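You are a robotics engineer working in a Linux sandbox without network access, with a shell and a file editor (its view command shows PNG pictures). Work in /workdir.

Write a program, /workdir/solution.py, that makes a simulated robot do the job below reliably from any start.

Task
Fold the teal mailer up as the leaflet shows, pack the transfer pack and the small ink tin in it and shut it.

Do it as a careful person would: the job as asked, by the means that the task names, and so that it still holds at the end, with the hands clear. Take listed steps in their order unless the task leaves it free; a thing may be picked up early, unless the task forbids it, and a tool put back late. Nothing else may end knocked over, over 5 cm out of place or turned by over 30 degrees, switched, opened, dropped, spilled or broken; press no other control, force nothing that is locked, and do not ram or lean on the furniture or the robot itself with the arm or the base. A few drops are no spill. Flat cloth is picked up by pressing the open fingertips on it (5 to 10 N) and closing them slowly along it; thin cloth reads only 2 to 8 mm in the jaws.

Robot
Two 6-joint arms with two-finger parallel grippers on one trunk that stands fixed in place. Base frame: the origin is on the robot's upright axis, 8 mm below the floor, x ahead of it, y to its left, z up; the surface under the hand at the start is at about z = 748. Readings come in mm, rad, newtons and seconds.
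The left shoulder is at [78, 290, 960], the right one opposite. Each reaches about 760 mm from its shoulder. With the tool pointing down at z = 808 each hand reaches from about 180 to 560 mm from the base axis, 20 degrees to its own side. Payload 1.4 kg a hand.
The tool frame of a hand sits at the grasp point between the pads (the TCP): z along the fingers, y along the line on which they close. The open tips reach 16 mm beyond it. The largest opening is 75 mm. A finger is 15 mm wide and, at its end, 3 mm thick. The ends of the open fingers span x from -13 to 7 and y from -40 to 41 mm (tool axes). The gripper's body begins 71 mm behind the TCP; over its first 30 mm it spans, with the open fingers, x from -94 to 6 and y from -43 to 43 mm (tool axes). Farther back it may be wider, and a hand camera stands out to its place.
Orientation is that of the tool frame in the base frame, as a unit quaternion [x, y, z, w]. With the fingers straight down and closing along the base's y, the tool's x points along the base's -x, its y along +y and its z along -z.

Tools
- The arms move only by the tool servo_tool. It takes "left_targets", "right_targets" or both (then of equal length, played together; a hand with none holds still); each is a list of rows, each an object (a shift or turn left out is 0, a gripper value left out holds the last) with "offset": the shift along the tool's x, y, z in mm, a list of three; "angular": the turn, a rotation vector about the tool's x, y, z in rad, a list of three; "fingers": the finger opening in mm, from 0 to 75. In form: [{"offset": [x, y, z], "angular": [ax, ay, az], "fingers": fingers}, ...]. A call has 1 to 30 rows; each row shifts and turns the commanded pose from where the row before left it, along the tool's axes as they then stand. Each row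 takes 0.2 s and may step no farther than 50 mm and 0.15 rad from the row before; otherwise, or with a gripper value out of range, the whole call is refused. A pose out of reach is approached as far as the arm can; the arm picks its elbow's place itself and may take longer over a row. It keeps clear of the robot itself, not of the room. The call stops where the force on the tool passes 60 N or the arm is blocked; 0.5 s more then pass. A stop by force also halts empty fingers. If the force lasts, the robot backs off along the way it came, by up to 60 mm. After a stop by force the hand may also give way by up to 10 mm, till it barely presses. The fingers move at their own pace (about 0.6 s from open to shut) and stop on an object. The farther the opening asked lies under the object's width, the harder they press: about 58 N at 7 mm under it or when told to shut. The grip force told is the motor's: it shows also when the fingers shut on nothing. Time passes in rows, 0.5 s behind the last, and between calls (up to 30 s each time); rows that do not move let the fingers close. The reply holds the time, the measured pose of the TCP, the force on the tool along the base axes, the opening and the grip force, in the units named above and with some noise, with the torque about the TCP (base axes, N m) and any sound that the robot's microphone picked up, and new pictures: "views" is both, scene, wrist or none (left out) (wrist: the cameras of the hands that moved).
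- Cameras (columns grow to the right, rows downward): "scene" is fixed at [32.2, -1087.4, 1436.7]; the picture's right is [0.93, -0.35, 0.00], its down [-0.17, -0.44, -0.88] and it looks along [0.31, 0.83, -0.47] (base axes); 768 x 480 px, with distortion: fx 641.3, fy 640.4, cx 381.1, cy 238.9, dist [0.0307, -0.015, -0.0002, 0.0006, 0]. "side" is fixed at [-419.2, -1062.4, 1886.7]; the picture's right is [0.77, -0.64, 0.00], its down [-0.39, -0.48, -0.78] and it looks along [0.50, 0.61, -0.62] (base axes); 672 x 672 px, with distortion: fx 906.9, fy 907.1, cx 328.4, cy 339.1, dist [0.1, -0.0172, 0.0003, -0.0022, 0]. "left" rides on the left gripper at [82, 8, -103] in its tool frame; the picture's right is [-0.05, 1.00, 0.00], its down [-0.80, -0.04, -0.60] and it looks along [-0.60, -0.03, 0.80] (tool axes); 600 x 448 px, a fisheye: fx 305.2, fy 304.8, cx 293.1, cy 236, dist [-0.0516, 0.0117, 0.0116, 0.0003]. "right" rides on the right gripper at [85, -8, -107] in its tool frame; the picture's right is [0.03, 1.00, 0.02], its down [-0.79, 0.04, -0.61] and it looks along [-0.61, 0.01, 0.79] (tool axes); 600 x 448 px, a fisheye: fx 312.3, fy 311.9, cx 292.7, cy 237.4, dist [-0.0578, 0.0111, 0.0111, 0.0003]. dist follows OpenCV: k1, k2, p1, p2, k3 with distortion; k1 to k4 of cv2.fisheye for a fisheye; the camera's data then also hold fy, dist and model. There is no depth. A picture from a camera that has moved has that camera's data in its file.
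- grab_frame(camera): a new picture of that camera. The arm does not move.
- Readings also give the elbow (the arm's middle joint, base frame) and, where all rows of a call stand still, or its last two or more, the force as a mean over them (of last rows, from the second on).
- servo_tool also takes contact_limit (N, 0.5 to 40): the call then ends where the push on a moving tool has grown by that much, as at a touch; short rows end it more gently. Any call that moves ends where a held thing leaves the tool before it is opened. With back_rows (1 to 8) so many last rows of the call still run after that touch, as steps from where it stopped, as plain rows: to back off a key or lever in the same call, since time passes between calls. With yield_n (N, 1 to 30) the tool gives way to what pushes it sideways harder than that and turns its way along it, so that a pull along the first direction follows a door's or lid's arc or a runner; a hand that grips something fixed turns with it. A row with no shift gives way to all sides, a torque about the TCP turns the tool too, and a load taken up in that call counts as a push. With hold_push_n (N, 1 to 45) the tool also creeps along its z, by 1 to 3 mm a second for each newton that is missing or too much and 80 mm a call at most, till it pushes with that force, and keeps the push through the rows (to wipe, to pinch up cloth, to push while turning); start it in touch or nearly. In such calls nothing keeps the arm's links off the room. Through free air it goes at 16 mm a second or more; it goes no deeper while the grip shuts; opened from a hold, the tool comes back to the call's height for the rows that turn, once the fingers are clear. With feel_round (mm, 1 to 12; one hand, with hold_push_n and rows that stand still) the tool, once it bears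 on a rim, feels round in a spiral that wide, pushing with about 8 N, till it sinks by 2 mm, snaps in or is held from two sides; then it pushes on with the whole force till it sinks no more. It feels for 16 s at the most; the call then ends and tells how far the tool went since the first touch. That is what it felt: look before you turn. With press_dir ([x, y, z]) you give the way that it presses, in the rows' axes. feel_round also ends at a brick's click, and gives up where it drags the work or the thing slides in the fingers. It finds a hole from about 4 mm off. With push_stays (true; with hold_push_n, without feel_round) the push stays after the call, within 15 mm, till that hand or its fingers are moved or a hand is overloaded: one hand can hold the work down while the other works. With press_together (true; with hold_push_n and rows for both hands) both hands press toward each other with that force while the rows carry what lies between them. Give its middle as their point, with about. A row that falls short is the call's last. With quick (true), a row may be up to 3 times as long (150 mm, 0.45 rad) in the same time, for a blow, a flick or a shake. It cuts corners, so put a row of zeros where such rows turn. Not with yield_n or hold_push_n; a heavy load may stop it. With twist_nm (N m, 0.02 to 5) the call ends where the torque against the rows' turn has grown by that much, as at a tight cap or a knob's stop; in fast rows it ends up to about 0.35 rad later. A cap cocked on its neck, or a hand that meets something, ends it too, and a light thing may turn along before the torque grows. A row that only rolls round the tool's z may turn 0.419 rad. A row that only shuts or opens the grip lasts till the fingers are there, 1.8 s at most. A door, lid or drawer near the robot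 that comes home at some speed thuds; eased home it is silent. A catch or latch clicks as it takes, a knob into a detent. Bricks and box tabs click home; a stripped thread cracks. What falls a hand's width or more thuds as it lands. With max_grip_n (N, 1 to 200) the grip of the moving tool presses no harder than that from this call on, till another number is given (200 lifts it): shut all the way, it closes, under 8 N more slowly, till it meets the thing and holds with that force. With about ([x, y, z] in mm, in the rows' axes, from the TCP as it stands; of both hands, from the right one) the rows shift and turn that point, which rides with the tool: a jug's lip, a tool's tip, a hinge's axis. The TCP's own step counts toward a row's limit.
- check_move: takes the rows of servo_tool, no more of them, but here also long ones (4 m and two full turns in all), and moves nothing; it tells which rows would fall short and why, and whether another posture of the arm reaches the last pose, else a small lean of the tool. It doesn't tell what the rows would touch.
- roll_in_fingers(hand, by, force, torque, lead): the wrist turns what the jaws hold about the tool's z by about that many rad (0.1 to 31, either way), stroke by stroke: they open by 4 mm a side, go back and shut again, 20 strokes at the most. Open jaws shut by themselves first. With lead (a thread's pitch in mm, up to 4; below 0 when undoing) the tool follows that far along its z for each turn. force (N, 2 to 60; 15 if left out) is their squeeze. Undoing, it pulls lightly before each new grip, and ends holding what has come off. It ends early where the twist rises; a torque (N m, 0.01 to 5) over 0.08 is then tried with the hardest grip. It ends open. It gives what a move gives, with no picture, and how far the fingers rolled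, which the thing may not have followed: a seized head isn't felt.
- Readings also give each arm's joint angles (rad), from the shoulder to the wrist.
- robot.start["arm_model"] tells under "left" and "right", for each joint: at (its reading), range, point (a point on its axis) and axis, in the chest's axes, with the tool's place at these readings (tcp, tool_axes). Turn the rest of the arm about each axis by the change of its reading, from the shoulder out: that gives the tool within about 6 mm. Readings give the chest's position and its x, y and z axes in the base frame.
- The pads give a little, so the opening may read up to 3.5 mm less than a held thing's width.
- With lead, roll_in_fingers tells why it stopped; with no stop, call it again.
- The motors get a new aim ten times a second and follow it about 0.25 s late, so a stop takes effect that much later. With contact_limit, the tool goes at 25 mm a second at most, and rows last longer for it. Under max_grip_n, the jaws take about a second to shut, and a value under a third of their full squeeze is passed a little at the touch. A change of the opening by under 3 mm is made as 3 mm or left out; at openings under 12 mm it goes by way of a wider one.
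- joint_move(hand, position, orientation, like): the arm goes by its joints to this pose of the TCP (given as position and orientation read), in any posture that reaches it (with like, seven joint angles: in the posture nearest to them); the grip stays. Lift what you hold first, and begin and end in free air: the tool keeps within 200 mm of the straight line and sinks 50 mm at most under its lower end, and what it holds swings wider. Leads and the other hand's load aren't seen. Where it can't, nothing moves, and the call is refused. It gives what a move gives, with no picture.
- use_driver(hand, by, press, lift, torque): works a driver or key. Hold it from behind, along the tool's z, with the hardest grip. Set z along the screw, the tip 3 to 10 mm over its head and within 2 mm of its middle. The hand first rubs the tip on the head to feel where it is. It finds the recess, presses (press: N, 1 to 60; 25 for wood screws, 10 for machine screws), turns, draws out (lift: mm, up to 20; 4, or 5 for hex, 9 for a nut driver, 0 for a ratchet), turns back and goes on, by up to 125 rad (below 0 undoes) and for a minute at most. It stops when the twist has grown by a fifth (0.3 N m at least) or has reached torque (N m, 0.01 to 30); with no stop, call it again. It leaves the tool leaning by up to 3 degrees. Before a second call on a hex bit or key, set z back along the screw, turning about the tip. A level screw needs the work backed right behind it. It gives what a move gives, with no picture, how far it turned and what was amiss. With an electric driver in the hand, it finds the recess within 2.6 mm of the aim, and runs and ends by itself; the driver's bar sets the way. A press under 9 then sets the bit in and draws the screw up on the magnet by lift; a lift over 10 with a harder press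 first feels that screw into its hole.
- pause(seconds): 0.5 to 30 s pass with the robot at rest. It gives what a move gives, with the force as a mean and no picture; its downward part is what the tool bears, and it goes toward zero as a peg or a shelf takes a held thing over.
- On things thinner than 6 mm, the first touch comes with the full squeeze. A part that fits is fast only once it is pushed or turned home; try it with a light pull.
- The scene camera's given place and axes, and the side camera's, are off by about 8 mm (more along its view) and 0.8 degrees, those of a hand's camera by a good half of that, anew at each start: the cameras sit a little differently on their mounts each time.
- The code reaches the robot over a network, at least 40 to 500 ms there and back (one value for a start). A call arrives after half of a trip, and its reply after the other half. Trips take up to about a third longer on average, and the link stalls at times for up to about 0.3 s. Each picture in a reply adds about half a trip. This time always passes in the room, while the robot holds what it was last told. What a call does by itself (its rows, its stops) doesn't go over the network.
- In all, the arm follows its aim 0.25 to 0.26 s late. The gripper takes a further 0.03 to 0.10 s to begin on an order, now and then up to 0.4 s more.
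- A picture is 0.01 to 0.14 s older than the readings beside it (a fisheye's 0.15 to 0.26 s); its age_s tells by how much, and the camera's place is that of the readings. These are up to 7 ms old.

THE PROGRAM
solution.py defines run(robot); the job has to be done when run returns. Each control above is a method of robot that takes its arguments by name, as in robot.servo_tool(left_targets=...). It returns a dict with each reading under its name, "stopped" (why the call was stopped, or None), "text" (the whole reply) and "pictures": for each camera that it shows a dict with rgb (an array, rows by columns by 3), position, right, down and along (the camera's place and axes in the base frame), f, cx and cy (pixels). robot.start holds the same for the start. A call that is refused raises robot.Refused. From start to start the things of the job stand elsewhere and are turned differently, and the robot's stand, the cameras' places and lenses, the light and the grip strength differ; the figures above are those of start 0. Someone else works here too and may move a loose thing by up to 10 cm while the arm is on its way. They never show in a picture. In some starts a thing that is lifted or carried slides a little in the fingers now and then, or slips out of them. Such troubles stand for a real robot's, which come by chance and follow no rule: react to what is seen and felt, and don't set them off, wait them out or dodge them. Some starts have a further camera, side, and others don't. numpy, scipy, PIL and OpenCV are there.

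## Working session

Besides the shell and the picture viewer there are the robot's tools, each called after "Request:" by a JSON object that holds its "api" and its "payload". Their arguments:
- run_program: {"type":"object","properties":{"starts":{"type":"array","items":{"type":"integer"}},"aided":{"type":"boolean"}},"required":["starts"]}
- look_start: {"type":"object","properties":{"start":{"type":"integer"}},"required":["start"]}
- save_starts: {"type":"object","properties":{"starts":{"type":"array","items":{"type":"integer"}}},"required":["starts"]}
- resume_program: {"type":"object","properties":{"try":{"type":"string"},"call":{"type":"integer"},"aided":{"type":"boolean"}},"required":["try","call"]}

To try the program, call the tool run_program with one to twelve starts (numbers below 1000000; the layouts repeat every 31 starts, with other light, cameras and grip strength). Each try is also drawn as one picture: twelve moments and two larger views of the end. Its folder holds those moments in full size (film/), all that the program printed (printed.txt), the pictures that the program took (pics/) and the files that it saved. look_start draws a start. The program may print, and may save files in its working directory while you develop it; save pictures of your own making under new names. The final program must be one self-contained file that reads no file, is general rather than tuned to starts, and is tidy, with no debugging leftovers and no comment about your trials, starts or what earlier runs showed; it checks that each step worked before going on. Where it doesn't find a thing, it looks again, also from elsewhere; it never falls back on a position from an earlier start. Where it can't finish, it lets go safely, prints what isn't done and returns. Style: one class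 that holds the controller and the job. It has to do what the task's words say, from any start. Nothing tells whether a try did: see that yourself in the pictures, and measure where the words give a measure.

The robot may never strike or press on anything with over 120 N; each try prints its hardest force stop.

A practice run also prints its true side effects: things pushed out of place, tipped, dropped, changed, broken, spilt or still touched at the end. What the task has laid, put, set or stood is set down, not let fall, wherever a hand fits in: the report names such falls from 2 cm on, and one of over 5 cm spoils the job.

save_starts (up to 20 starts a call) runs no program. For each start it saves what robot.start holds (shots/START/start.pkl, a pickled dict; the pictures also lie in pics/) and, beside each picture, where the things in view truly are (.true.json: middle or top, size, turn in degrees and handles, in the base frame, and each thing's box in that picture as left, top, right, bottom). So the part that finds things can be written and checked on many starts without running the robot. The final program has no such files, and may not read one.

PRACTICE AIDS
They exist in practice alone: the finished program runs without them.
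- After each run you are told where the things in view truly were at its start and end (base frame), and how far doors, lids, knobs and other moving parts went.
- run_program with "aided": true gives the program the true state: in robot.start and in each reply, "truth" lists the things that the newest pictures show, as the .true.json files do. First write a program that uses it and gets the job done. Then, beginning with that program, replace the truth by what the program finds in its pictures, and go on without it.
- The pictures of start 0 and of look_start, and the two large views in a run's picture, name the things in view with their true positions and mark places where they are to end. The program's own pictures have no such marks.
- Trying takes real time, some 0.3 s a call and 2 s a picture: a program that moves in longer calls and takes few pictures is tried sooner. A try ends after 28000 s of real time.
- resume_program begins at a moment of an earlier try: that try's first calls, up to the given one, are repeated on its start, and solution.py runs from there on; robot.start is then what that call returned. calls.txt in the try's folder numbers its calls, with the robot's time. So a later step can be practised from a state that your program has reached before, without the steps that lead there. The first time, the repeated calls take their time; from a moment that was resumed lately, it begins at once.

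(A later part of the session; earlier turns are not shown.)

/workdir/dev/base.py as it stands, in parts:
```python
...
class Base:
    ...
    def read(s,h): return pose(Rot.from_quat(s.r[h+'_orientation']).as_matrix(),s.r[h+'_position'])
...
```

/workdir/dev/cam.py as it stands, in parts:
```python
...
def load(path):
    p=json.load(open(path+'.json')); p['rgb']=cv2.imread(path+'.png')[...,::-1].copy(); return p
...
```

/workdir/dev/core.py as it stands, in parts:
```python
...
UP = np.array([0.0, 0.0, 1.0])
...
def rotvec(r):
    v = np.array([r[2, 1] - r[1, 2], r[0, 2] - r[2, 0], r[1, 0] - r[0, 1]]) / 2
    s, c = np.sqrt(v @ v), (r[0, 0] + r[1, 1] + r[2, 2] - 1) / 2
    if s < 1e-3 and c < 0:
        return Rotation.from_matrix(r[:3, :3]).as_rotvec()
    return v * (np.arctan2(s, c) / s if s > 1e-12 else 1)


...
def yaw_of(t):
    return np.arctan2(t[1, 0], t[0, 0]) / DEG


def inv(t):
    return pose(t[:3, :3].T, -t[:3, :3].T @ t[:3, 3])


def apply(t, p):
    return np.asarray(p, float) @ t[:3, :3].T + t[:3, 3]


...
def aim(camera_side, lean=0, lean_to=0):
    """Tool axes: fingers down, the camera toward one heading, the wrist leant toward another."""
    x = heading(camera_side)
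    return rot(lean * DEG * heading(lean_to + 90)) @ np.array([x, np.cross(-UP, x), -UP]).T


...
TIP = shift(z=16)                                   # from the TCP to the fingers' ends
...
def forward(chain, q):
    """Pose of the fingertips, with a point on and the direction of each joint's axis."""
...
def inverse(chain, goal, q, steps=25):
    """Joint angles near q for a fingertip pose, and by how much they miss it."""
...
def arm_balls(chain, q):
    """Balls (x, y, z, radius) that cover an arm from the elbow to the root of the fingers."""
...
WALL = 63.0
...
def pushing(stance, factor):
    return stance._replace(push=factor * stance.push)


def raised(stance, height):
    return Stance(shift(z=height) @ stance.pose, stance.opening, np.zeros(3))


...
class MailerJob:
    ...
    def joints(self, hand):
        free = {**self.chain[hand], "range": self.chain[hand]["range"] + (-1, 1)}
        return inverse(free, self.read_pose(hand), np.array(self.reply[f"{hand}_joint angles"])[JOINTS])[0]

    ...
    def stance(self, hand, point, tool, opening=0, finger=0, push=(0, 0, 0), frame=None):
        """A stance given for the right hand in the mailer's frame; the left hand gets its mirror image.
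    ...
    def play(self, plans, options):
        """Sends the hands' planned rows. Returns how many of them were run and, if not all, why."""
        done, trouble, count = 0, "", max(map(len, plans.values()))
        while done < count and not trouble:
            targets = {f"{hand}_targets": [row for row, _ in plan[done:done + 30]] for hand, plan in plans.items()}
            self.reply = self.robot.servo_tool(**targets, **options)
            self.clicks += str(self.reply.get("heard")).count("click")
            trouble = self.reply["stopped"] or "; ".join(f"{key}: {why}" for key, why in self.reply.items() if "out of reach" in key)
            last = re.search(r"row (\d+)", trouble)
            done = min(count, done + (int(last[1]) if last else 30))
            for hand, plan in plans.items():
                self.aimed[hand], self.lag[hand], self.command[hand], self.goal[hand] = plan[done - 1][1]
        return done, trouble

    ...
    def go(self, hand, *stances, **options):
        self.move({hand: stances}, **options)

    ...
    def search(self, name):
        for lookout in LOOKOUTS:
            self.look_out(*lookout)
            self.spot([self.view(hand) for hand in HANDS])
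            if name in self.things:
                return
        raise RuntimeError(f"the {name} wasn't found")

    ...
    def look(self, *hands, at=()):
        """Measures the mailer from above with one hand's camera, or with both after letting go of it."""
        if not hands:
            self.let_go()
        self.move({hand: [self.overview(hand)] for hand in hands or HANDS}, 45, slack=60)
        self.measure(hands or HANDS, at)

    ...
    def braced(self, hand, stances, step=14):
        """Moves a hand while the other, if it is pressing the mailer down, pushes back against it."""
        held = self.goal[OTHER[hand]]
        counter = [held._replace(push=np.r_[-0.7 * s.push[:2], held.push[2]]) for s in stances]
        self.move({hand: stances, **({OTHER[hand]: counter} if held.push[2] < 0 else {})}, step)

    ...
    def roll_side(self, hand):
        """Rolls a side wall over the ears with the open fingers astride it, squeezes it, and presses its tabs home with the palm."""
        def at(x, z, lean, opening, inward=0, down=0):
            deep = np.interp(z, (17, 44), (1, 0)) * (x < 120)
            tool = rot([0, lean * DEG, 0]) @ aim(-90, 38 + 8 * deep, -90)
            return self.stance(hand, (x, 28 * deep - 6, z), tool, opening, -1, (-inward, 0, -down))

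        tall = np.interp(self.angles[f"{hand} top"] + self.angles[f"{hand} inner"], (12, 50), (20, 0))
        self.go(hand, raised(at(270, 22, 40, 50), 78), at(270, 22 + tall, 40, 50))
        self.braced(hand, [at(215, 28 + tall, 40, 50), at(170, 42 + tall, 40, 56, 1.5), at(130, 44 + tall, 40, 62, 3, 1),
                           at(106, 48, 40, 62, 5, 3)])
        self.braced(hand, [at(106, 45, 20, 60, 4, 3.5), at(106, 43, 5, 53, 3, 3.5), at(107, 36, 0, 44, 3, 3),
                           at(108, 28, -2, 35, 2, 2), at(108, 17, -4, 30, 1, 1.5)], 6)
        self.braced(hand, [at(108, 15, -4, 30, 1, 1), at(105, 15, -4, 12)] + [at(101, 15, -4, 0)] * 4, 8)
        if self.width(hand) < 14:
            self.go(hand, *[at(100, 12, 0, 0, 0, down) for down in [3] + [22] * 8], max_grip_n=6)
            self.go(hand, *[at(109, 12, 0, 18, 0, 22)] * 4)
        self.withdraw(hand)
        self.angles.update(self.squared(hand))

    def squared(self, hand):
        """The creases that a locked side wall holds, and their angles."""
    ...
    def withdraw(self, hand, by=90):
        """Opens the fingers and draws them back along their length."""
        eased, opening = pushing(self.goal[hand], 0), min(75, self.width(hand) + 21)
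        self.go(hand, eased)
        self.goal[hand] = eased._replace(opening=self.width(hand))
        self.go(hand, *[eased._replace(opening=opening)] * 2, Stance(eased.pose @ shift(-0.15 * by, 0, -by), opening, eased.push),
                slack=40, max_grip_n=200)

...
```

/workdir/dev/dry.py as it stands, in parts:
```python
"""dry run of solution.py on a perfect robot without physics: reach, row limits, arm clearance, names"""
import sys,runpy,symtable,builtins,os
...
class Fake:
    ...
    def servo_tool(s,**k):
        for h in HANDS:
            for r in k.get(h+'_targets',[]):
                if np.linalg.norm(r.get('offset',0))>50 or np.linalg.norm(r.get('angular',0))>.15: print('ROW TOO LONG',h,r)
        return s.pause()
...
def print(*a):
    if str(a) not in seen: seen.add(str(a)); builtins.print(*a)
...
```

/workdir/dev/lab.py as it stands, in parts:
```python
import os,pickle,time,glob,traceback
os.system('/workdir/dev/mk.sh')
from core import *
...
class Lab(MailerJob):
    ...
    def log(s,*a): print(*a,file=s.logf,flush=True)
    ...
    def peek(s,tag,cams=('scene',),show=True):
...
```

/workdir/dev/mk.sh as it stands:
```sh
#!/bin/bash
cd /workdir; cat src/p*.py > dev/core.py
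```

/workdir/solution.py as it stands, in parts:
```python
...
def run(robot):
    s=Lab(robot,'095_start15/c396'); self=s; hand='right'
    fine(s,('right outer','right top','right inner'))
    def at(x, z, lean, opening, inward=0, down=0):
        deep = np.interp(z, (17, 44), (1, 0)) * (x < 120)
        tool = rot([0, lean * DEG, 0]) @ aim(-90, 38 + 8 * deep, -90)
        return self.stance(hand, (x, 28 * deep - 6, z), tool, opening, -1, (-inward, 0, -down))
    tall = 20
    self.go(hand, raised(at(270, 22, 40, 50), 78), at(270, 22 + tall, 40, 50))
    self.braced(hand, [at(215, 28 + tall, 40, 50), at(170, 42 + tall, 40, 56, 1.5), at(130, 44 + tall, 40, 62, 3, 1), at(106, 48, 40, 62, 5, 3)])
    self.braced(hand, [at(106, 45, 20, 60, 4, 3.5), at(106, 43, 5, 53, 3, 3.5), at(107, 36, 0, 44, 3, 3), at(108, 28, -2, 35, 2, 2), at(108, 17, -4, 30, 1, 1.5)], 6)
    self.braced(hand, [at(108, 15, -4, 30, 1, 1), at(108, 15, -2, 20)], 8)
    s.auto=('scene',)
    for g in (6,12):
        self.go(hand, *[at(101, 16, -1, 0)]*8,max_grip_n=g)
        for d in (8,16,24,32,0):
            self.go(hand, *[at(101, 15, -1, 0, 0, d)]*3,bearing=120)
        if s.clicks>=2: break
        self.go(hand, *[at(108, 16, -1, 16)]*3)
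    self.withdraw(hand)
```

Request:
{"api": "resume_program", "payload": {"try": "095_start15", "call": 396, "aided": true}}

```text
start 15: the program ran to its end; ended at 721 s after 36 calls; force stops 0; side effects: order box left back ear is still touched; picture: runs/105_start15/film.png
truly, at the start (base frame, mm): teal mailer middle [477.0, -197.0, 743.0], turned 61.0 degrees; transfer pack middle [359.0, 434.0, 751.0], turned 127.0 degrees; teal mailer inside top [474.0, -195.0, 745.0], turned 61.0 degrees; small ink tin middle [537.0, -493.0, 751.0], turned -179.0 degrees; teal mailer left back ear middle [335.0, -263.0, 743.0], turned to 0.0 degrees (shut 90.0, open 0.0); teal mailer left lid wing middle [259.0, -207.0, 743.0], turned to 0.0 degrees (shut 90.0, open 0.0); teal mailer back wall middle [396.0, -151.0, 743.0], turned to -0.0 degrees (shut 90.0, open 0.0); teal mailer left outer wall middle [412.0, -315.0, 743.0], turned to 0.0 degrees (shut 90.0, open 0.0); teal mailer lid middle [317.0, -107.0, 743.0], turned to -0.0 degrees (shut 90.0, open 0.0); teal mailer left wall top middle [395.0, -345.0, 743.0], turned to 0.0 degrees (shut 90.0, open 0.0); teal mailer left inner wall middle [378.0, -375.0, 743.0], turned to 0.0 degrees (shut 90.0, open 0.0); teal mailer tuck flap middle [240.0, -64.0, 743.0], turned to -0.0 degrees (shut 90.0, open 0.0); teal mailer left front ear middle [495.0, -353.0, 743.0], turned to -0.0 degrees (shut 90.0, open 0.0); teal mailer right lid wing middle [372.0, -6.0, 743.0], turned to 0.0 degrees (shut 90.0, open 0.0); teal mailer front wall middle [558.0, -242.0, 743.0], turned to 0.0 degrees (shut 90.0, open 0.0); teal mailer right back ear middle [460.0, -41.0, 743.0], turned to 0.0 degrees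 (shut 90.0, open 0.0)
truly, at the end (base frame, mm): teal mailer middle [400.0, 7.0, 743.0], turned -88.0 degrees; transfer pack middle [359.0, 434.0, 751.0], turned 127.0 degrees; teal mailer inside top [404.0, 7.0, 745.0], turned -88.0 degrees; small ink tin middle [537.0, -493.0, 751.0], turned -179.0 degrees; teal mailer left back ear middle [430.0, 107.0, 773.0], turned to 92.1 degrees (shut 90.0, open 0.0); teal mailer right inner wall middle [404.0, -98.0, 810.0], turned to 69.9 degrees (shut 90.0, open 0.0); teal mailer left outer wall middle [395.0, 142.0, 743.0], turned to 0.6 degrees (shut 90.0, open 0.0); teal mailer left front ear middle [361.0, 108.0, 774.0], turned to 85.6 degrees (shut 90.0, open 0.0); teal mailer right wall top middle [406.0, -129.0, 800.0], turned to 39.8 degrees (shut 90.0, open 0.0); teal mailer right front ear middle [369.0, -96.0, 775.0], turned to 85.9 degrees (shut 90.0, open 0.0); teal mailer right outer wall middle [405.0, -113.0, 770.0], turned to 57.8 degrees (shut 90.0, open 0.0); teal mailer left wall top middle [394.0, 177.0, 744.0], turned to 0.0 degrees (shut 90.0, open 0.0); teal mailer right back ear middle [437.0, -92.0, 773.0], turned to 89.3 degrees (shut 90.0, open 0.0); teal mailer left lid wing middle [478.0, 105.0, 868.0], turned to 83.6 degrees (shut 90.0, open 0.0); teal mailer back wall middle [461.0, 9.0, 775.0], turned to 91.4 degrees (shut 90.0, open 0.0); teal mailer left inner wall middle [393.0, 211.0, 744.0], turned to -0.0 degrees (shut 90.0, open 0.0)
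truly, parts that move: teal mailer left back ear turns from 90 (shut) to 0 (open) degrees: 0 at the start, 0 to 93.1 on the way, 92.1 at the end; teal mailer left lid wing turns from 90 (shut) to 0 (open) degrees: 0 at the start, 0 to 83.6 on the way, 83.6 at the end; teal mailer back wall turns from 90 (shut) to 0 (open) degrees: -0 at the start, -0 to 91.7 on the way, 91.4 at the end; teal mailer left outer wall turns from 90 (shut) to 0 (open) degrees: 0 at the start, 0 to 0.7 on the way, 0.6 at the end; teal mailer lid turns from 90 (shut) to 0 (open) degrees: -0 at the start, -41.3 to -0 on the way, -41.3 at the end; teal mailer left wall top turns from 90 (shut) to 0 (open) degrees: 0 at the start, 0 to 0 on the way, 0 at the end; teal mailer left inner wall turns from 90 (shut) to 0 (open) degrees: 0 at the start, 0 to 0 on the way, -0 at the end; teal mailer tuck flap turns from 90 (shut) to 0 (open) degrees: -0 at the start, -0 to -0 on the way, -0 at the end
```

```bash
cd /workdir && ./L 1
```

```text
105_start15
1 run Ro90.3 Rt64.7 Ri115.1 [99 19 15] f[-2 0 0] w9 g18
2 run Ro90.3 Rt64.7 Ri115.1 [99 18 13] f[1 -2 10] w9 g18
3 run Ro90.3 Rt65.0 Ri114.8 [99 18 12] f[1 -4 19] w9 g17
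4 run Ro90.3 Rt66.1 Ri113.8 [99 16 11] f[1 -2 27] w9 g18
5 run Ro90.0 Rt69.2 Ri110.8 [102 13 5] f[2 -5 33] w10 g7
6 run Ro90.0 Rt69.3 Ri110.7 [99 21 15] f[0 -1 0] w10 g7
7 run Ro89.7 Rt65.5 Ri109.2 [97 22 16] f[-1 -1 -1] w16
8 run Ro90.3 Rt65.0 Ri114.8 [99 22 16] f[-1 0 0] w9 g24
9 run Ro90.3 Rt65.1 Ri114.8 [99 21 15] f[-1 -2 9] w9 g24
10 run Ro90.3 Rt65.5 Ri114.4 [99 21 13] f[1 -3 16] w9 g24
11 run Ro90.3 Rt65.7 Ri114.2 [99 20 12] f[0 -3 26] w9 g24
12 run Ro90.2 Rt66.1 Ri113.8 [102 15 6] f[1 -3 32] w9 g24
13 run Ro90.2 Rt66.1 Ri113.8 [99 24 17] f[0 0 0] w9 g23
14 run Ro89.9 Rt64.9 Ri110.8 [98 24 17] f[0 1 -2] w16 g1
15 withdraw Ro89.9 Rt64.8 Ri110.8 [98 24 17] f[-1 1 -2] w16 g1
16 withdraw Ro57.8 Rt39.8 Ri69.9 [99 -32 88] f[-1 2 0] w37
```

```bash
cd /workdir && python3 - <<'E'
t=open('solution.py').read()
i=t.index("    self.braced(hand, [at(108, 15")
t=t[:i]+'''    self.braced(hand, [at(108, 15, -4, 30, 1, 1), at(105, 15, -4, 12)] + [at(101, 15, -4, 0)] * 4, 8)
    s.auto=('scene',)
    self.go(hand, at(100, 14, 0, 0, 0, 3),*[at(100, 14, 0, 0, 0, 19)]*3,bearing=100)
    for f,g in ((0,1),(0,1),(0,200),(9,200),(0,200),(10,200),(0,200),(11,200),(0,200),(12,200)):
        s.reply=s.robot.servo_tool(right_targets=[{'fingers':f},{},{},{}],max_grip_n=g); s.peek(f'{f} {g}',show=False)
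    self.go(hand, at(100, 14, 0, 0),bearing=100)
    self.withdraw(hand)
'''
open('solution.py','w').write(t)
E
python3 dev/dry.py 2>&1 | grep -v card
```

```text
8 dry done
```

Request:
{"api": "resume_program", "payload": {"try": "095_start15", "call": 396, "aided": true}}

```text
start 15: the program ran to its end; ended at 718 s after 34 calls; force stops 0; side effects: order box left back ear is still touched; picture: runs/106_start15/film.png
truly, at the start (base frame, mm): teal mailer middle [477.0, -197.0, 743.0], turned 61.0 degrees; transfer pack middle [359.0, 434.0, 751.0], turned 127.0 degrees; teal mailer inside top [474.0, -195.0, 745.0], turned 61.0 degrees; small ink tin middle [537.0, -493.0, 751.0], turned -179.0 degrees; teal mailer left back ear middle [335.0, -263.0, 743.0], turned to 0.0 degrees (shut 90.0, open 0.0); teal mailer left lid wing middle [259.0, -207.0, 743.0], turned to 0.0 degrees (shut 90.0, open 0.0); teal mailer back wall middle [396.0, -151.0, 743.0], turned to -0.0 degrees (shut 90.0, open 0.0); teal mailer left outer wall middle [412.0, -315.0, 743.0], turned to 0.0 degrees (shut 90.0, open 0.0); teal mailer lid middle [317.0, -107.0, 743.0], turned to -0.0 degrees (shut 90.0, open 0.0); teal mailer left wall top middle [395.0, -345.0, 743.0], turned to 0.0 degrees (shut 90.0, open 0.0); teal mailer left inner wall middle [378.0, -375.0, 743.0], turned to 0.0 degrees (shut 90.0, open 0.0); teal mailer tuck flap middle [240.0, -64.0, 743.0], turned to -0.0 degrees (shut 90.0, open 0.0); teal mailer left front ear middle [495.0, -353.0, 743.0], turned to -0.0 degrees (shut 90.0, open 0.0); teal mailer right lid wing middle [372.0, -6.0, 743.0], turned to 0.0 degrees (shut 90.0, open 0.0); teal mailer front wall middle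 [558.0, -242.0, 743.0], turned to 0.0 degrees (shut 90.0, open 0.0); teal mailer right back ear middle [460.0, -41.0, 743.0], turned to 0.0 degrees (shut 90.0, open 0.0)
truly, at the end (base frame, mm): teal mailer middle [400.0, 8.0, 743.0], turned -88.0 degrees; transfer pack middle [359.0, 434.0, 751.0], turned 127.0 degrees; teal mailer inside top [404.0, 8.0, 745.0], turned -88.0 degrees; small ink tin middle [537.0, -493.0, 751.0], turned -179.0 degrees; teal mailer left back ear middle [430.0, 108.0, 773.0], turned to 91.7 degrees (shut 90.0, open 0.0); teal mailer right inner wall middle [404.0, -100.0, 810.0], turned to 69.7 degrees (shut 90.0, open 0.0); teal mailer left outer wall middle [396.0, 143.0, 743.0], turned to 0.6 degrees (shut 90.0, open 0.0); teal mailer left front ear middle [361.0, 109.0, 775.0], turned to 85.6 degrees (shut 90.0, open 0.0); teal mailer right wall top middle [405.0, -130.0, 799.0], turned to 40.5 degrees (shut 90.0, open 0.0); teal mailer right front ear middle [368.0, -95.0, 775.0], turned to 85.5 degrees (shut 90.0, open 0.0); teal mailer left wall top middle [394.0, 178.0, 744.0], turned to 0.0 degrees (shut 90.0, open 0.0); teal mailer right outer wall middle [404.0, -113.0, 770.0], turned to 55.1 degrees (shut 90.0, open 0.0); teal mailer right back ear middle [437.0, -91.0, 773.0], turned to 89.3 degrees (shut 90.0, open 0.0); teal mailer left lid wing middle [478.0, 106.0, 868.0], turned to 83.6 degrees (shut 90.0, open 0.0); teal mailer back wall middle [461.0, 10.0, 775.0], turned to 91.1 degrees (shut 90.0, open 0.0); teal mailer left inner wall middle [393.0, 212.0, 744.0], turned to -0.0 degrees (shut 90.0, open 0.0)
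truly, parts that move: teal mailer left back ear turns from 90 (shut) to 0 (open) degrees: 0 at the start, 0 to 93.1 on the way, 91.7 at the end; teal mailer left lid wing turns from 90 (shut) to 0 (open) degrees: 0 at the start, 0 to 83.6 on the way, 83.6 at the end; teal mailer back wall turns from 90 (shut) to 0 (open) degrees: -0 at the start, -0 to 91.7 on the way, 91.1 at the end; teal mailer left outer wall turns from 90 (shut) to 0 (open) degrees: 0 at the start, 0 to 0.7 on the way, 0.6 at the end; teal mailer lid turns from 90 (shut) to 0 (open) degrees: -0 at the start, -41.3 to -0 on the way, -41.3 at the end; teal mailer left wall top turns from 90 (shut) to 0 (open) degrees: 0 at the start, 0 to 0 on the way, 0 at the end; teal mailer left inner wall turns from 90 (shut) to 0 (open) degrees: 0 at the start, 0 to 0 on the way, -0 at the end; teal mailer tuck flap turns from 90 (shut) to 0 (open) degrees: -0 at the start, -0 to -0 on the way, -0 at the end
```

```bash
cd /workdir && ./L 1
```

```text
106_start15
1 run Ro90.4 Rt60.2 Ri119.4 [99 17 11] f[-7 2 25] w8 g54
0 1 Ro90.2 Rt64.5 Ri115.3 [99 17 11] f[-6 -1 26] w9 g6
0 1 Ro90.0 Rt67.5 Ri112.5 [98 19 12] f[-3 -2 24] w9 g5
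0 200 Ro90.0 Rt68.2 Ri111.9 [98 19 12] f[-5 -2 22] w9 g54
9 200 Ro89.7 Rt69.7 Ri106.9 [97 19 12] f[0 -3 24] w12 g21
0 200 Ro89.9 Rt70.2 Ri109.9 [98 20 12] f[1 -3 22] w9 g46
10 200 Ro89.9 Rt69.4 Ri109.1 [98 20 12] f[3 -5 23] w11 g4
0 200 Ro90.0 Rt69.8 Ri110.3 [98 20 12] f[2 -4 22] w9 g54
11 200 Ro89.7 Rt70.7 Ri104.0 [96 20 12] f[3 -3 24] w14 g26
0 200 Ro90.0 Rt69.8 Ri110.3 [98 20 12] f[2 -4 22] w9 g54
12 200 Ro89.6 Rt71.6 Ri102.3 [95 20 12] f[2 -3 23] w14 g22
 KEY stopped in row 7 (right hand) the held thing left the tool; the commanded pose is now the measured one
2 run Ro90.0 Rt68.7 Ri111.4 [98 23 15] f[-3 2 0] w9 g54
3 run Ro90.0 Rt68.7 Ri111.4 [98 23 15] f[-3 2 0] w9 g54
4 withdraw Ro90.0 Rt68.6 Ri111.4 [98 23 15] f[-4 1 -1] w9 g54
5 withdraw Ro55.1 Rt40.5 Ri69.7 [100 -34 89] f[-1 3 -2] w30
```

```bash
cd /workdir && python3 - <<'E'
t=open('solution.py').read()
i=t.index("    for f,g in")
t=t[:i]+'''    for f,g in ((0,1),)*5:
        s.reply=s.robot.servo_tool(right_targets=[{'fingers':f},{},{},{}],max_grip_n=g); s.peek(f'{f} {g}',show=False)
    for d in (24,6,24,0,24):
        self.go(hand, *[at(100, 14, 0, 0, 0, d)]*3,bearing=100,max_grip_n=1)
    for a in (-3,3,0):
        self.go(hand, *[at(100-a, 14, a, 0, 0, 22)]*3,bearing=100,max_grip_n=1)
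    self.go(hand, at(100, 14, 0, 0),bearing=100)
    s.auto=None
    self.withdraw(hand); s.peek('end')
'''
open('solution.py','w').write(t)
E
python3 dev/dry.py 2>&1 | grep -v card
```

```text
8 dry done
```

Request:
{"api": "resume_program", "payload": {"try": "095_start15", "call": 396, "aided": true}}

```text
start 15: the program ran to its end; ended at 727 s after 37 calls; force stops 0; side effects: order box left back ear is still touched; picture: runs/107_start15/film.png
truly, at the start (base frame, mm): teal mailer middle [477.0, -197.0, 743.0], turned 61.0 degrees; transfer pack middle [359.0, 434.0, 751.0], turned 127.0 degrees; teal mailer inside top [474.0, -195.0, 745.0], turned 61.0 degrees; small ink tin middle [537.0, -493.0, 751.0], turned -179.0 degrees; teal mailer left back ear middle [335.0, -263.0, 743.0], turned to 0.0 degrees (shut 90.0, open 0.0); teal mailer left lid wing middle [259.0, -207.0, 743.0], turned to 0.0 degrees (shut 90.0, open 0.0); teal mailer back wall middle [396.0, -151.0, 743.0], turned to -0.0 degrees (shut 90.0, open 0.0); teal mailer left outer wall middle [412.0, -315.0, 743.0], turned to 0.0 degrees (shut 90.0, open 0.0); teal mailer lid middle [317.0, -107.0, 743.0], turned to -0.0 degrees (shut 90.0, open 0.0); teal mailer left wall top middle [395.0, -345.0, 743.0], turned to 0.0 degrees (shut 90.0, open 0.0); teal mailer left inner wall middle [378.0, -375.0, 743.0], turned to 0.0 degrees (shut 90.0, open 0.0); teal mailer tuck flap middle [240.0, -64.0, 743.0], turned to -0.0 degrees (shut 90.0, open 0.0); teal mailer left front ear middle [495.0, -353.0, 743.0], turned to -0.0 degrees (shut 90.0, open 0.0); teal mailer right lid wing middle [372.0, -6.0, 743.0], turned to 0.0 degrees (shut 90.0, open 0.0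); teal mailer front wall middle [558.0, -242.0, 743.0], turned to 0.0 degrees (shut 90.0, open 0.0); teal mailer right back ear middle [460.0, -41.0, 743.0], turned to 0.0 degrees (shut 90.0, open 0.0)
truly, at the end (base frame, mm): teal mailer middle [400.0, 9.0, 743.0], turned -88.0 degrees; transfer pack middle [359.0, 434.0, 751.0], turned 127.0 degrees; teal mailer inside top [404.0, 9.0, 745.0], turned -88.0 degrees; small ink tin middle [537.0, -493.0, 751.0], turned -179.0 degrees; teal mailer left back ear middle [430.0, 108.0, 773.0], turned to 92.4 degrees (shut 90.0, open 0.0); teal mailer right inner wall middle [403.0, -99.0, 809.0], turned to 69.5 degrees (shut 90.0, open 0.0); teal mailer left outer wall middle [395.0, 143.0, 743.0], turned to 0.6 degrees (shut 90.0, open 0.0); teal mailer left front ear middle [361.0, 109.0, 774.0], turned to 85.6 degrees (shut 90.0, open 0.0); teal mailer right wall top middle [404.0, -129.0, 799.0], turned to 40.8 degrees (shut 90.0, open 0.0); teal mailer right front ear middle [368.0, -95.0, 775.0], turned to 85.7 degrees (shut 90.0, open 0.0); teal mailer right outer wall middle [404.0, -112.0, 770.0], turned to 56.3 degrees (shut 90.0, open 0.0); teal mailer left wall top middle [394.0, 178.0, 744.0], turned to 0.0 degrees (shut 90.0, open 0.0); teal mailer right back ear middle [436.0, -90.0, 773.0], turned to 89.3 degrees (shut 90.0, open 0.0); teal mailer left lid wing middle [478.0, 106.0, 868.0], turned to 83.6 degrees (shut 90.0, open 0.0); teal mailer back wall middle [460.0, 11.0, 775.0], turned to 91.4 degrees (shut 90.0, open 0.0); teal mailer left inner wall middle [393.0, 213.0, 744.0], turned to -0.0 degrees (shut 90.0, open 0.0)
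truly, parts that move: teal mailer left back ear turns from 90 (shut) to 0 (open) degrees: 0 at the start, 0 to 93.2 on the way, 92.4 at the end; teal mailer left lid wing turns from 90 (shut) to 0 (open) degrees: 0 at the start, 0 to 83.6 on the way, 83.6 at the end; teal mailer back wall turns from 90 (shut) to 0 (open) degrees: -0 at the start, -0 to 91.6 on the way, 91.4 at the end; teal mailer left outer wall turns from 90 (shut) to 0 (open) degrees: 0 at the start, 0 to 0.7 on the way, 0.6 at the end; teal mailer lid turns from 90 (shut) to 0 (open) degrees: -0 at the start, -41.3 to -0 on the way, -41.3 at the end; teal mailer left wall top turns from 90 (shut) to 0 (open) degrees: 0 at the start, 0 to 0 on the way, 0 at the end; teal mailer left inner wall turns from 90 (shut) to 0 (open) degrees: 0 at the start, 0 to 0 on the way, -0 at the end; teal mailer tuck flap turns from 90 (shut) to 0 (open) degrees: -0 at the start, -0 to -0 on the way, -0 at the end
```

```bash
cd /workdir && ./L 1
```

```text
107_start15
1 run Ro90.3 Rt60.5 Ri119.1 [99 16 10] f[-7 1 25] w9 g55
0 1 Ro90.2 Rt64.7 Ri115.1 [98 18 11] f[-4 -1 26] w9 g5
0 1 Ro90.0 Rt67.3 Ri112.6 [98 18 11] f[-5 -1 25] w9 g5
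0 1 Ro90.0 Rt68.5 Ri111.5 [98 19 12] f[-4 -2 23] w9 g5
0 1 Ro90.0 Rt69.0 Ri111.0 [98 19 12] f[-3 -2 22] w9 g6
0 1 Ro90.0 Rt69.1 Ri110.9 [98 19 12] f[-3 -2 22] w9 g5
2 run Ro89.9 Rt69.9 Ri110.2 [99 16 8] f[-1 -2 27] w9 g5
3 run Ro90.0 Rt69.6 Ri110.5 [98 21 14] f[-1 -4 7] w9 g6
4 run Ro89.9 Rt70.1 Ri109.9 [99 17 9] f[-1 -3 27] w9 g5
5 run Ro90.0 Rt69.3 Ri110.7 [98 22 15] f[1 -2 -2] w9 g5
6 run Ro89.9 Rt70.0 Ri110.0 [99 17 10] f[0 -1 28] w9 g5
7 run Ro89.9 Rt70.3 Ri109.7 [99 20 12] f[2 -5 24] w10 g6
8 run Ro89.9 Rt70.0 Ri108.9 [97 20 13] f[-3 -2 19] w10 g2
9 run Ro89.9 Rt70.4 Ri108.9 [98 20 13] f[2 -4 21] w10 g2
10 run Ro89.9 Rt69.3 Ri110.0 [97 23 16] f[1 -1 -2] w10 g2
end Ro56.3 Rt40.8 Ri69.5 [99 -34 87] f[-1 1 -1] w31
```

```bash
cd /workdir && python3 - <<'E'
t=open('solution.py').read()
i=t.index("    s.auto=('scene',)")
t=t[:i]+'''    import core; core.MOST_STRAIN=0.3
    self.go(hand, at(100, 14, 0, 0, 0, 3),*[at(100, 14, 0, 0, 0, 19)]*3,bearing=100)
    for f,g in ((0,1),)*4:
        s.reply=s.robot.servo_tool(right_targets=[{'fingers':f},{},{},{}],max_grip_n=g)
    s.auto=('scene','right'); s.show=(1,4)
    for d in (19,24,29,34,39):
        self.go(hand, *[at(100, 14, 0, 0, 0, d)]*3,bearing=100,max_grip_n=1)
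        qc=inverse(s.chain[hand],s.command[hand],s.aimed[hand])[0]
        s.log('  strain',(1000*(qc-s.aimed[hand])).round().astype(int),'err',(1000*(s.joints(hand)-s.aimed[hand])).round().astype(int),s.reply['right_ft_torque'])
        if s.clicks>=2: break
    t,p,a=forward(s.chain[hand],s.aimed[hand]); s.log(apply(inv(s.floor),p).round().tolist(),(a@s.floor[:3,:3]).round(2).tolist(),s.aimed[hand].round(2).tolist())
    s.auto=None
    self.go(hand, at(100, 14, 0, 0),bearing=100)
    self.withdraw(hand); s.peek('end',show=False)
'''
open('solution.py','w').write(t)
E
python3 dev/dry.py 2>&1 | grep -v card
```

```text
8 dry done
```

Request:
{"api": "resume_program", "payload": {"try": "095_start15", "call": 396, "aided": true}}

```text
start 15: the program ran to its end; ended at 718 s after 28 calls; force stops 0; side effects: order box left back ear is still touched; picture: runs/108_start15/film.png
truly, at the start (base frame, mm): teal mailer middle [477.0, -197.0, 743.0], turned 61.0 degrees; transfer pack middle [359.0, 434.0, 751.0], turned 127.0 degrees; teal mailer inside top [474.0, -195.0, 745.0], turned 61.0 degrees; small ink tin middle [537.0, -493.0, 751.0], turned -179.0 degrees; teal mailer left back ear middle [335.0, -263.0, 743.0], turned to 0.0 degrees (shut 90.0, open 0.0); teal mailer left lid wing middle [259.0, -207.0, 743.0], turned to 0.0 degrees (shut 90.0, open 0.0); teal mailer back wall middle [396.0, -151.0, 743.0], turned to -0.0 degrees (shut 90.0, open 0.0); teal mailer left outer wall middle [412.0, -315.0, 743.0], turned to 0.0 degrees (shut 90.0, open 0.0); teal mailer lid middle [317.0, -107.0, 743.0], turned to -0.0 degrees (shut 90.0, open 0.0); teal mailer left wall top middle [395.0, -345.0, 743.0], turned to 0.0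 degrees (shut 90.0, open 0.0); teal mailer left inner wall middle [378.0, -375.0, 743.0], turned to 0.0 degrees (shut 90.0, open 0.0); teal mailer tuck flap middle [240.0, -64.0, 743.0], turned to -0.0 degrees (shut 90.0, open 0.0); teal mailer left front ear middle [495.0, -353.0, 743.0], turned to -0.0 degrees (shut 90.0, open 0.0); teal mailer right lid wing middle [372.0, -6.0, 743.0], turned to 0.0 degrees (shut 90.0, open 0.0); teal mailer front wall middle [558.0, -242.0, 743.0], turned to 0.0 degrees (shut 90.0, open 0.0); teal mailer right back ear middle [460.0, -41.0, 743.0], turned to 0.0 degrees (shut 90.0, open 0.0)
truly, at the end (base frame, mm): teal mailer middle [402.0, 7.0, 743.0], turned -87.0 degrees; transfer pack middle [359.0, 434.0, 751.0], turned 127.0 degrees; teal mailer inside top [406.0, 8.0, 745.0], turned -87.0 degrees; small ink tin middle [537.0, -493.0, 751.0], turned -179.0 degrees; teal mailer left back ear middle [429.0, 109.0, 773.0], turned to 91.0 degrees (shut 90.0, open 0.0); teal mailer right wall top middle [408.0, -93.0, 807.0], turned to 78.6 degrees (shut 90.0, open 0.0); teal mailer left outer wall middle [394.0, 142.0, 743.0], turned to 0.7 degrees (shut 90.0, open 0.0); teal mailer left front ear middle [360.0, 107.0, 775.0], turned to 85.6 degrees (shut 90.0, open 0.0); teal mailer right front ear middle [373.0, -95.0, 775.0], turned to 89.5 degrees (shut 90.0, open 0.0); teal mailer right inner wall middle [408.0, -89.0, 776.0], turned to 100.7 degrees (shut 90.0, open 0.0); teal mailer right outer wall middle [408.0, -96.0, 775.0], turned to 89.7 degrees (shut 90.0, open 0.0); teal mailer left wall top middle [392.0, 177.0, 744.0], turned to 0.0 degrees (shut 90.0, open 0.0); teal mailer left lid wing middle [478.0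, 107.0, 868.0], turned to 83.6 degrees (shut 90.0, open 0.0); teal mailer right back ear middle [441.0, -91.0, 773.0], turned to 89.6 degrees (shut 90.0, open 0.0); teal mailer back wall middle [463.0, 11.0, 775.0], turned to 91.2 degrees (shut 90.0, open 0.0); teal mailer left inner wall middle [390.0, 211.0, 744.0], turned to -0.0 degrees (shut 90.0, open 0.0)
truly, parts that move: teal mailer left back ear turns from 90 (shut) to 0 (open) degrees: 0 at the start, 0 to 93.1 on the way, 91 at the end; teal mailer left lid wing turns from 90 (shut) to 0 (open) degrees: 0 at the start, 0 to 83.6 on the way, 83.6 at the end; teal mailer back wall turns from 90 (shut) to 0 (open) degrees: -0 at the start, -0 to 91.7 on the way, 91.2 at the end; teal mailer left outer wall turns from 90 (shut) to 0 (open) degrees: 0 at the start, 0 to 0.7 on the way, 0.7 at the end; teal mailer lid turns from 90 (shut) to 0 (open) degrees: -0 at the start, -41.3 to -0 on the way, -41.3 at the end; teal mailer left wall top turns from 90 (shut) to 0 (open) degrees: 0 at the start, 0 to 0 on the way, 0 at the end; teal mailer left inner wall turns from 90 (shut) to 0 (open) degrees: 0 at the start, 0 to 0 on the way, -0 at the end; teal mailer tuck flap turns from 90 (shut) to 0 (open) degrees: -0 at the start, -0 to -0 on the way, -0 at the end
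```

```bash
cd /workdir && ./L 1
```

```text
108_start15
1 run Ro90.0 Rt68.5 Ri111.5 [98 19 12] f[-4 -1 21] w9 g6
 strain [-6 86 57 88 -20 1] err [8 3 1 7 6 37] [-0.73, 1.72, -0.65]
2 run Ro89.9 Rt69.8 Ri110.2 [100 16 7] f[-2 -4 28] w9 g5
 strain [-6 107 70 110 -23 1] err [8 11 9 2 6 35] [-0.56, 2.12, -0.67]
3 run Ro89.9 Rt70.5 Ri109.5 [100 14 5] f[-2 -4 30] w9 g6
 strain [-6 129 83 132 -26 0] err [9 17 10 2 5 33] [-0.56, 2.06, -0.54]
4 run Ro89.9 Rt71.4 Ri108.7 [101 13 4] f[-5 -1 35] w9 g5
 strain [-6 150 96 153 -29 -1] err [8 16 14 0 3 34] [-0.95, 3.48, -0.9]
5 run Ro89.7 Rt77.3 Ri103.0 [101 13 3] f[-2 -6 39] w9 g5
 strain [-6 171 109 175 -31 -2] err [10 20 17 -10 7 34] [-0.72, 1.77, -0.86]
[[278.0, -346.0, 174.0], [267.0, -329.0, 215.0], [193.0, -215.0, 441.0], [121.0, -103.0, 227.0], [79.0, -37.0, 197.0], [94.0, -37.0, 146.0]] [[0.0, 0.0, 1.0], [-0.84, -0.54, 0.0], [-0.84, -0.54, -0.0], [-0.84, -0.54, -0.0], [0.41, -0.63, -0.66], [-0.03, 0.71, -0.7]] [0.63, 0.54, 2.29, -0.4, 1.94, 0.44]
end Ro89.7 Rt78.6 Ri100.6 [99 -33 88] f[-1 2 -1] w30
```

```bash
cd /workdir && python3 - <<'E'
t=open('solution.py').read()
i=t.index("    s.auto=('scene','right')")
t=t[:i]+'''    s.auto=('scene',)
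    for d in (36,42,48,54):
        with suppress(RuntimeError): self.go(hand, *[at(100, 14, 0, 0, 0, d)]*3,bearing=100,max_grip_n=1)
        if s.reply['stopped']: break
    s.auto=None
    self.go(hand, at(100, 14, 0, 0),bearing=100)
    self.withdraw(hand); s.peek('end',show=False)
    s.look(hand,at=['right wall'])
    top = self.stance(hand, (100, -8, WALL + 3), aim(0), 44, push=-UP)
    self.go(hand, raised(top, 35), raised(top, 8),pushing(top, 0))
    s.auto=('scene',)
    for d in (22,32,40,46,52):
        self.go(hand,pushing(top,d),pushing(top,d))
        qc=inverse(s.chain[hand],s.command[hand],s.aimed[hand])[0]
        s.log('  strain',(1000*(qc-s.aimed[hand])).round().astype(int))
'''
open('solution.py','w').write(t)
E
python3 dev/dry.py 2>&1 | grep -v card
```

```text
8 :948 SHELF cam 19
:948 SHELF cam 37
:948 SHELF cam 54
:948 SHELF cam 70
:948 SHELF cam 5
dry done
```

Request:
{"api": "resume_program", "payload": {"try": "095_start15", "call": 396, "aided": true}}

```text
start 15: the program ran to its end; ended at 733 s after 35 calls; force stops 0; side effects: order box left back ear is still touched; order box right roll is still touched; picture: runs/109_start15/film.png
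truly, at the start (base frame, mm): teal mailer middle [477.0, -197.0, 743.0], turned 61.0 degrees; transfer pack middle [359.0, 434.0, 751.0], turned 127.0 degrees; teal mailer inside top [474.0, -195.0, 745.0], turned 61.0 degrees; small ink tin middle [537.0, -493.0, 751.0], turned -179.0 degrees; teal mailer left back ear middle [335.0, -263.0, 743.0], turned to 0.0 degrees (shut 90.0, open 0.0); teal mailer left lid wing middle [259.0, -207.0, 743.0], turned to 0.0 degrees (shut 90.0, open 0.0); teal mailer back wall middle [396.0, -151.0, 743.0], turned to -0.0 degrees (shut 90.0, open 0.0); teal mailer left outer wall middle [412.0, -315.0, 743.0], turned to 0.0 degrees (shut 90.0, open 0.0); teal mailer lid middle [317.0, -107.0, 743.0], turned to -0.0 degrees (shut 90.0, open 0.0); teal mailer left wall top middle [395.0, -345.0, 743.0], turned to 0.0 degrees (shut 90.0, open 0.0); teal mailer left inner wall middle [378.0, -375.0, 743.0], turned to 0.0 degrees (shut 90.0, open 0.0); teal mailer tuck flap middle [240.0, -64.0, 743.0], turned to -0.0 degrees (shut 90.0, open 0.0); teal mailer left front ear middle [495.0, -353.0, 743.0], turned to -0.0 degrees (shut 90.0, open 0.0); teal mailer right lid wing middle [372.0, -6.0, 743.0], turned to 0.0 degrees (shut 90.0, open 0.0); teal mailer front wall middle [558.0, -242.0, 743.0], turned to 0.0 degrees (shut 90.0, open 0.0); teal mailer right back ear middle [460.0, -41.0, 743.0], turned to 0.0 degrees (shut 90.0, open 0.0)
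truly, at the end (base frame, mm): teal mailer middle [402.0, 7.0, 743.0], turned -87.0 degrees; transfer pack middle [359.0, 434.0, 751.0], turned 127.0 degrees; teal mailer inside top [406.0, 8.0, 745.0], turned -87.0 degrees; small ink tin middle [537.0, -493.0, 751.0], turned -179.0 degrees; teal mailer left back ear middle [429.0, 109.0, 773.0], turned to 90.9 degrees (shut 90.0, open 0.0); teal mailer right wall top middle [408.0, -93.0, 806.0], turned to 86.5 degrees (shut 90.0, open 0.0); teal mailer right outer wall middle [408.0, -96.0, 775.0], turned to 89.6 degrees (shut 90.0, open 0.0); teal mailer right inner wall middle [408.0, -89.0, 776.0], turned to 93.9 degrees (shut 90.0, open 0.0); teal mailer right front ear middle [373.0, -95.0, 774.0], turned to 89.5 degrees (shut 90.0, open 0.0); teal mailer left outer wall middle [394.0, 142.0, 743.0], turned to 0.7 degrees (shut 90.0, open 0.0); teal mailer left front ear middle [361.0, 107.0, 774.0], turned to 85.6 degrees (shut 90.0, open 0.0); teal mailer right back ear middle [441.0, -90.0, 773.0], turned to 89.6 degrees (shut 90.0, open 0.0); teal mailer left wall top middle [392.0, 177.0, 744.0], turned to 0.0 degrees (shut 90.0, open 0.0); teal mailer right lid wing middle [489.0, -77.0, 868.0], turned to 95.1 degrees (shut 90.0, open 0.0); teal mailer left lid wing middle [477.0, 107.0, 868.0], turned to 83.6 degrees (shut 90.0, open 0.0); teal mailer back wall middle [463.0, 11.0, 775.0], turned to 91.2 degrees (shut 90.0, open 0.0)
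truly, parts that move: teal mailer left back ear turns from 90 (shut) to 0 (open) degrees: 0 at the start, 0 to 93.1 on the way, 90.9 at the end; teal mailer left lid wing turns from 90 (shut) to 0 (open) degrees: 0 at the start, 0 to 83.6 on the way, 83.6 at the end; teal mailer back wall turns from 90 (shut) to 0 (open) degrees: -0 at the start, -0 to 91.7 on the way, 91.2 at the end; teal mailer left outer wall turns from 90 (shut) to 0 (open) degrees: 0 at the start, 0 to 0.7 on the way, 0.7 at the end; teal mailer lid turns from 90 (shut) to 0 (open) degrees: -0 at the start, -41.3 to -0 on the way, -41.1 at the end; teal mailer left wall top turns from 90 (shut) to 0 (open) degrees: 0 at the start, 0 to 0 on the way, 0 at the end; teal mailer left inner wall turns from 90 (shut) to 0 (open) degrees: 0 at the start, 0 to 0 on the way, -0 at the end; teal mailer tuck flap turns from 90 (shut) to 0 (open) degrees: -0 at the start, -0 to -0 on the way, -0 at the end
```

```bash
cd /workdir && ./L 1
```

```text
109_start15
1 run Ro89.9 Rt70.3 Ri109.8 [101 13 4] f[-3 -4 37] w9 g5
2 run Ro89.8 Rt73.8 Ri106.4 [101 12 3] f[-2 -3 38] w9 g6
 KEY heard click, click
3 run Ro89.7 Rt81.8 Ri98.5 [101 13 3] f[-3 -6 37] w9 g4
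4 run Ro89.6 Rt83.5 Ri96.9 [101 13 3] f[-3 -6 38] w9 g4
end Ro89.6 Rt83.2 Ri96.1 [99 -33 87] f[-2 3 -2] w30
run 420 F=88 lid=-41 Rw=95 | box[-3 1] yaw-1 ERR Ro-19 Rt-18 0.80
5 run Ro89.6 Rt83.2 Ri96.1 [101 -10 62] f[-1 0 22] w44
 strain [0 108 64 -36 -51 -7]
6 run Ro89.6 Rt83.2 Ri96.1 [103 -13 57] f[-1 0 30] w44
 strain [0 154 90 -52 -70 -8]
7 run Ro89.6 Rt83.4 Ri96.1 [103 -14 55] f[-2 1 34] w44
 strain [0 192 110 -65 -85 -9]
8 run Ro89.6 Rt84.4 Ri96.0 [103 -14 54] f[-2 2 40] w44
 strain [0 220 126 -74 -97 -9]
9 run Ro89.6 Rt86.5 Ri93.9 [103 -14 53] f[0 0 46] w44
 strain [0 248 141 -84 -108 -10]
```

```bash
cd /workdir && cat > solution.py <<'E'
import sys; sys.path.insert(0,'/workdir/dev')
from lab import *
@guarded
def run(robot):
    s=Lab(robot,'095_start15/c396'); self=s; hand='right'
    def probe(Ts):
        c=s.command[hand]; rows=[]
        for T in Ts:
            st=TIP@inv(c)@T@inv(TIP); c=T; rows.append({'offset':st[:3,3].tolist(),'angular':rotvec(st).tolist()})
        r=robot.check_move(right_targets=rows); return r['text']
    for z in (10,-20,-40,-60,-80,-110,-140):
        Ts=[s.stance(hand,(100,y,z),aim(-90,52,-90)).pose for y in range(30,-130,-6)]
        t=probe(Ts); m=re.search(r'row (\d+)',t)
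        if z==10: s.log(t[:400])
        if m:
            q=inverse(s.chain[hand],Ts[int(m[1])-1],s.aimed[hand],60)[0]; b=arm_balls(s.chain[hand],q)
            s.log(z,t[m.start():m.start()+70].replace('\n',' '),b[-3:,:3].round().tolist())
        else: s.log(z,t[:80])
E
python3 - <<'E'
import sys; sys.path.insert(0,'/workdir/dev')
from lab import *
for f in sorted(glob.glob('runs/095_start9/c*.pkl'),key=lambda f:int(f.split('/c')[-1][:-4]))[-6:]:
    d=pickle.load(open(f,'rb')); print(f,d['floor'][:3,3],d['target'][:3,3],yaw_of(d['floor']),d['truth']['teal mailer']['centre'])
E
```

```text
runs/095_start9/c204.pkl [382.9  -1.1 745. ] [386.   0. 745.] -91.86604950261719 [390.0, -4.0, 742.0]
runs/095_start9/c209.pkl [382.   -1.5 745. ] [386.   0. 745.] -91.60341535868733 [390.0, -4.0, 742.0]
runs/095_start9/c220.pkl [380.6   0.5 745. ] [386.   0. 745.] -92.15971248402464 [389.0, -1.0, 742.0]
runs/095_start9/c224.pkl [381.1  -0.1 745. ] [386.   0. 745.] -92.16290646946304 [389.0, -1.0, 742.0]
runs/095_start9/c234.pkl [383.1  -1.3 745. ] [386.   0. 745.] -91.61283429533115 [391.0, -3.0, 742.0]
runs/095_start9/c239.pkl [381.7  -1.6 745. ] [386.   0. 745.] -91.3024163421496 [391.0, -3.0, 742.0]
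```

Request:
{"api": "resume_program", "payload": {"try": "095_start15", "call": 396}}

```text
start 15: the program ran to its end; ended at 675 s after 7 calls; force stops 0; side effects: order box left back ear is still touched; picture: runs/110_start15/film.png
truly, at the start (base frame, mm): teal mailer middle [477.0, -197.0, 743.0], turned 61.0 degrees; transfer pack middle [359.0, 434.0, 751.0], turned 127.0 degrees; teal mailer inside top [474.0, -195.0, 745.0], turned 61.0 degrees; small ink tin middle [537.0, -493.0, 751.0], turned -179.0 degrees; teal mailer left back ear middle [335.0, -263.0, 743.0], turned to 0.0 degrees (shut 90.0, open 0.0); teal mailer left lid wing middle [259.0, -207.0, 743.0], turned to 0.0 degrees (shut 90.0, open 0.0); teal mailer back wall middle [396.0, -151.0, 743.0], turned to -0.0 degrees (shut 90.0, open 0.0); teal mailer left outer wall middle [412.0, -315.0, 743.0], turned to 0.0 degrees (shut 90.0, open 0.0); teal mailer lid middle [317.0, -107.0, 743.0], turned to -0.0 degrees (shut 90.0, open 0.0); teal mailer left wall top middle [395.0, -345.0, 743.0], turned to 0.0 degrees (shut 90.0, open 0.0); teal mailer left inner wall middle [378.0, -375.0, 743.0], turned to 0.0 degrees (shut 90.0, open 0.0); teal mailer tuck flap middle [240.0, -64.0, 743.0], turned to -0.0 degrees (shut 90.0, open 0.0); teal mailer left front ear middle [495.0, -353.0, 743.0], turned to -0.0 degrees (shut 90.0, open 0.0); teal mailer right lid wing middle [372.0, -6.0, 743.0], turned to 0.0 degrees (shut 90.0, open 0.0); teal mailer front wall middle [558.0, -242.0, 743.0], turned to 0.0 degrees (shut 90.0, open 0.0); teal mailer right back ear middle [460.0, -41.0, 743.0], turned to 0.0 degrees (shut 90.0, open 0.0)
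truly, at the end (base frame, mm): teal mailer middle [404.0, 4.0, 743.0], turned -86.0 degrees; transfer pack middle [359.0, 434.0, 751.0], turned 127.0 degrees; teal mailer inside top [408.0, 4.0, 745.0], turned -86.0 degrees; small ink tin middle [537.0, -493.0, 751.0], turned -179.0 degrees; teal mailer left back ear middle [429.0, 106.0, 773.0], turned to 89.7 degrees (shut 90.0, open 0.0); teal mailer left outer wall middle [393.0, 138.0, 744.0], turned to 0.7 degrees (shut 90.0, open 0.0); teal mailer left front ear middle [361.0, 103.0, 774.0], turned to 85.7 degrees (shut 90.0, open 0.0); teal mailer left wall top middle [391.0, 173.0, 744.0], turned to 0.0 degrees (shut 90.0, open 0.0); teal mailer left lid wing middle [477.0, 104.0, 868.0], turned to 83.6 degrees (shut 90.0, open 0.0); teal mailer back wall middle [464.0, 9.0, 775.0], turned to 91.6 degrees (shut 90.0, open 0.0); teal mailer left inner wall middle [388.0, 207.0, 744.0], turned to 0.0 degrees (shut 90.0, open 0.0); teal mailer right inner wall middle [417.0, -171.0, 814.0], turned to 1.4 degrees (shut 90.0, open 0.0); teal mailer front wall middle [341.0, -1.0, 774.0], turned to 88.0 degrees (shut 90.0, open 0.0); teal mailer right lid wing middle [491.0, -80.0, 868.0], turned to 95.2 degrees (shut 90.0, open 0.0); teal mailer lid middle [501.0, 11.0, 852.0], turned to -41.3 degrees (shut 90.0, open 0.0); teal mailer right wall top middle [415.0, -147.0, 789.0], turned to 1.3 degrees (shut 90.0, open 0.0)
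truly, parts that move: teal mailer left back ear turns from 90 (shut) to 0 (open) degrees: 0 at the start, 0 to 89.7 on the way, 89.7 at the end; teal mailer left lid wing turns from 90 (shut) to 0 (open) degrees: 0 at the start, 0 to 83.6 on the way, 83.6 at the end; teal mailer back wall turns from 90 (shut) to 0 (open) degrees: -0 at the start, -0 to 91.6 on the way, 91.6 at the end; teal mailer left outer wall turns from 90 (shut) to 0 (open) degrees: 0 at the start, 0 to 0.7 on the way, 0.7 at the end; teal mailer lid turns from 90 (shut) to 0 (open) degrees: -0 at the start, -41.3 to -0 on the way, -41.3 at the end; teal mailer left wall top turns from 90 (shut) to 0 (open) degrees: 0 at the start, 0 to 0 on the way, 0 at the end; teal mailer left inner wall turns from 90 (shut) to 0 (open) degrees: 0 at the start, 0 to 0 on the way, 0 at the end; teal mailer tuck flap turns from 90 (shut) to 0 (open) degrees: -0 at the start, -0 to -0 on the way, -0 at the end
```

```bash
cd /workdir && ./L 1
```

```text
110_start15
right hand would fall short: row 21, 22, 23, 24, 25, 26, 27 (row 21: the arm would meet the robot's body; short by 9.0 mm and 0.0 rad; no clear posture reaches the last pose from here; it does with the tool turned by [0.157, 0.017, 0.209] rad about the base axes)
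10 row 21, 22, 23, 24, 25, 26, 27 (row 21: the arm would meet the robot's [[194.0, -115.0, 823.0], [173.0, -116.0, 796.0], [146.0, -117.0, 762.0]]
-20 row 21, 22, 23, 24, 25, 26, 27 (row 21: the arm would meet the robot's [[194.0, -115.0, 793.0], [173.0, -116.0, 766.0], [146.0, -117.0, 732.0]]
-40 row 20, 21, 22, 23, 24, 25, 26, 27 (row 20: the arm would meet the rob [[200.0, -114.0, 773.0], [179.0, -116.0, 746.0], [152.0, -117.0, 712.0]]
-60 row 14, 15, 16, 17, 18, 19, 20, 21, 22, 23, 24, 25, 26, 27 (row 14: th [[236.0, -112.0, 753.0], [215.0, -114.0, 726.0], [188.0, -115.0, 692.0]]
-80 row 13, 14, 15, 16, 17, 18, 19, 20, 21, 22, 23, 24, 25, 26, 27 (row 13 [[242.0, -112.0, 733.0], [221.0, -113.0, 706.0], [194.0, -115.0, 672.0]]
-110 row 13, 14, 15, 16, 17, 18, 19, 20, 21, 22, 23, 24, 25, 26, 27 (row 13 [[242.0, -112.0, 703.0], [220.0, -113.0, 676.0], [194.0, -115.0, 642.0]]
-140 row 12, 13, 14, 15, 16, 17, 18, 19, 20, 21, 22, 23, 24, 25, 26, 27 (ro [[248.0, -112.0, 673.0], [226.0, -113.0, 646.0], [200.0, -114.0, 612.0]]
```

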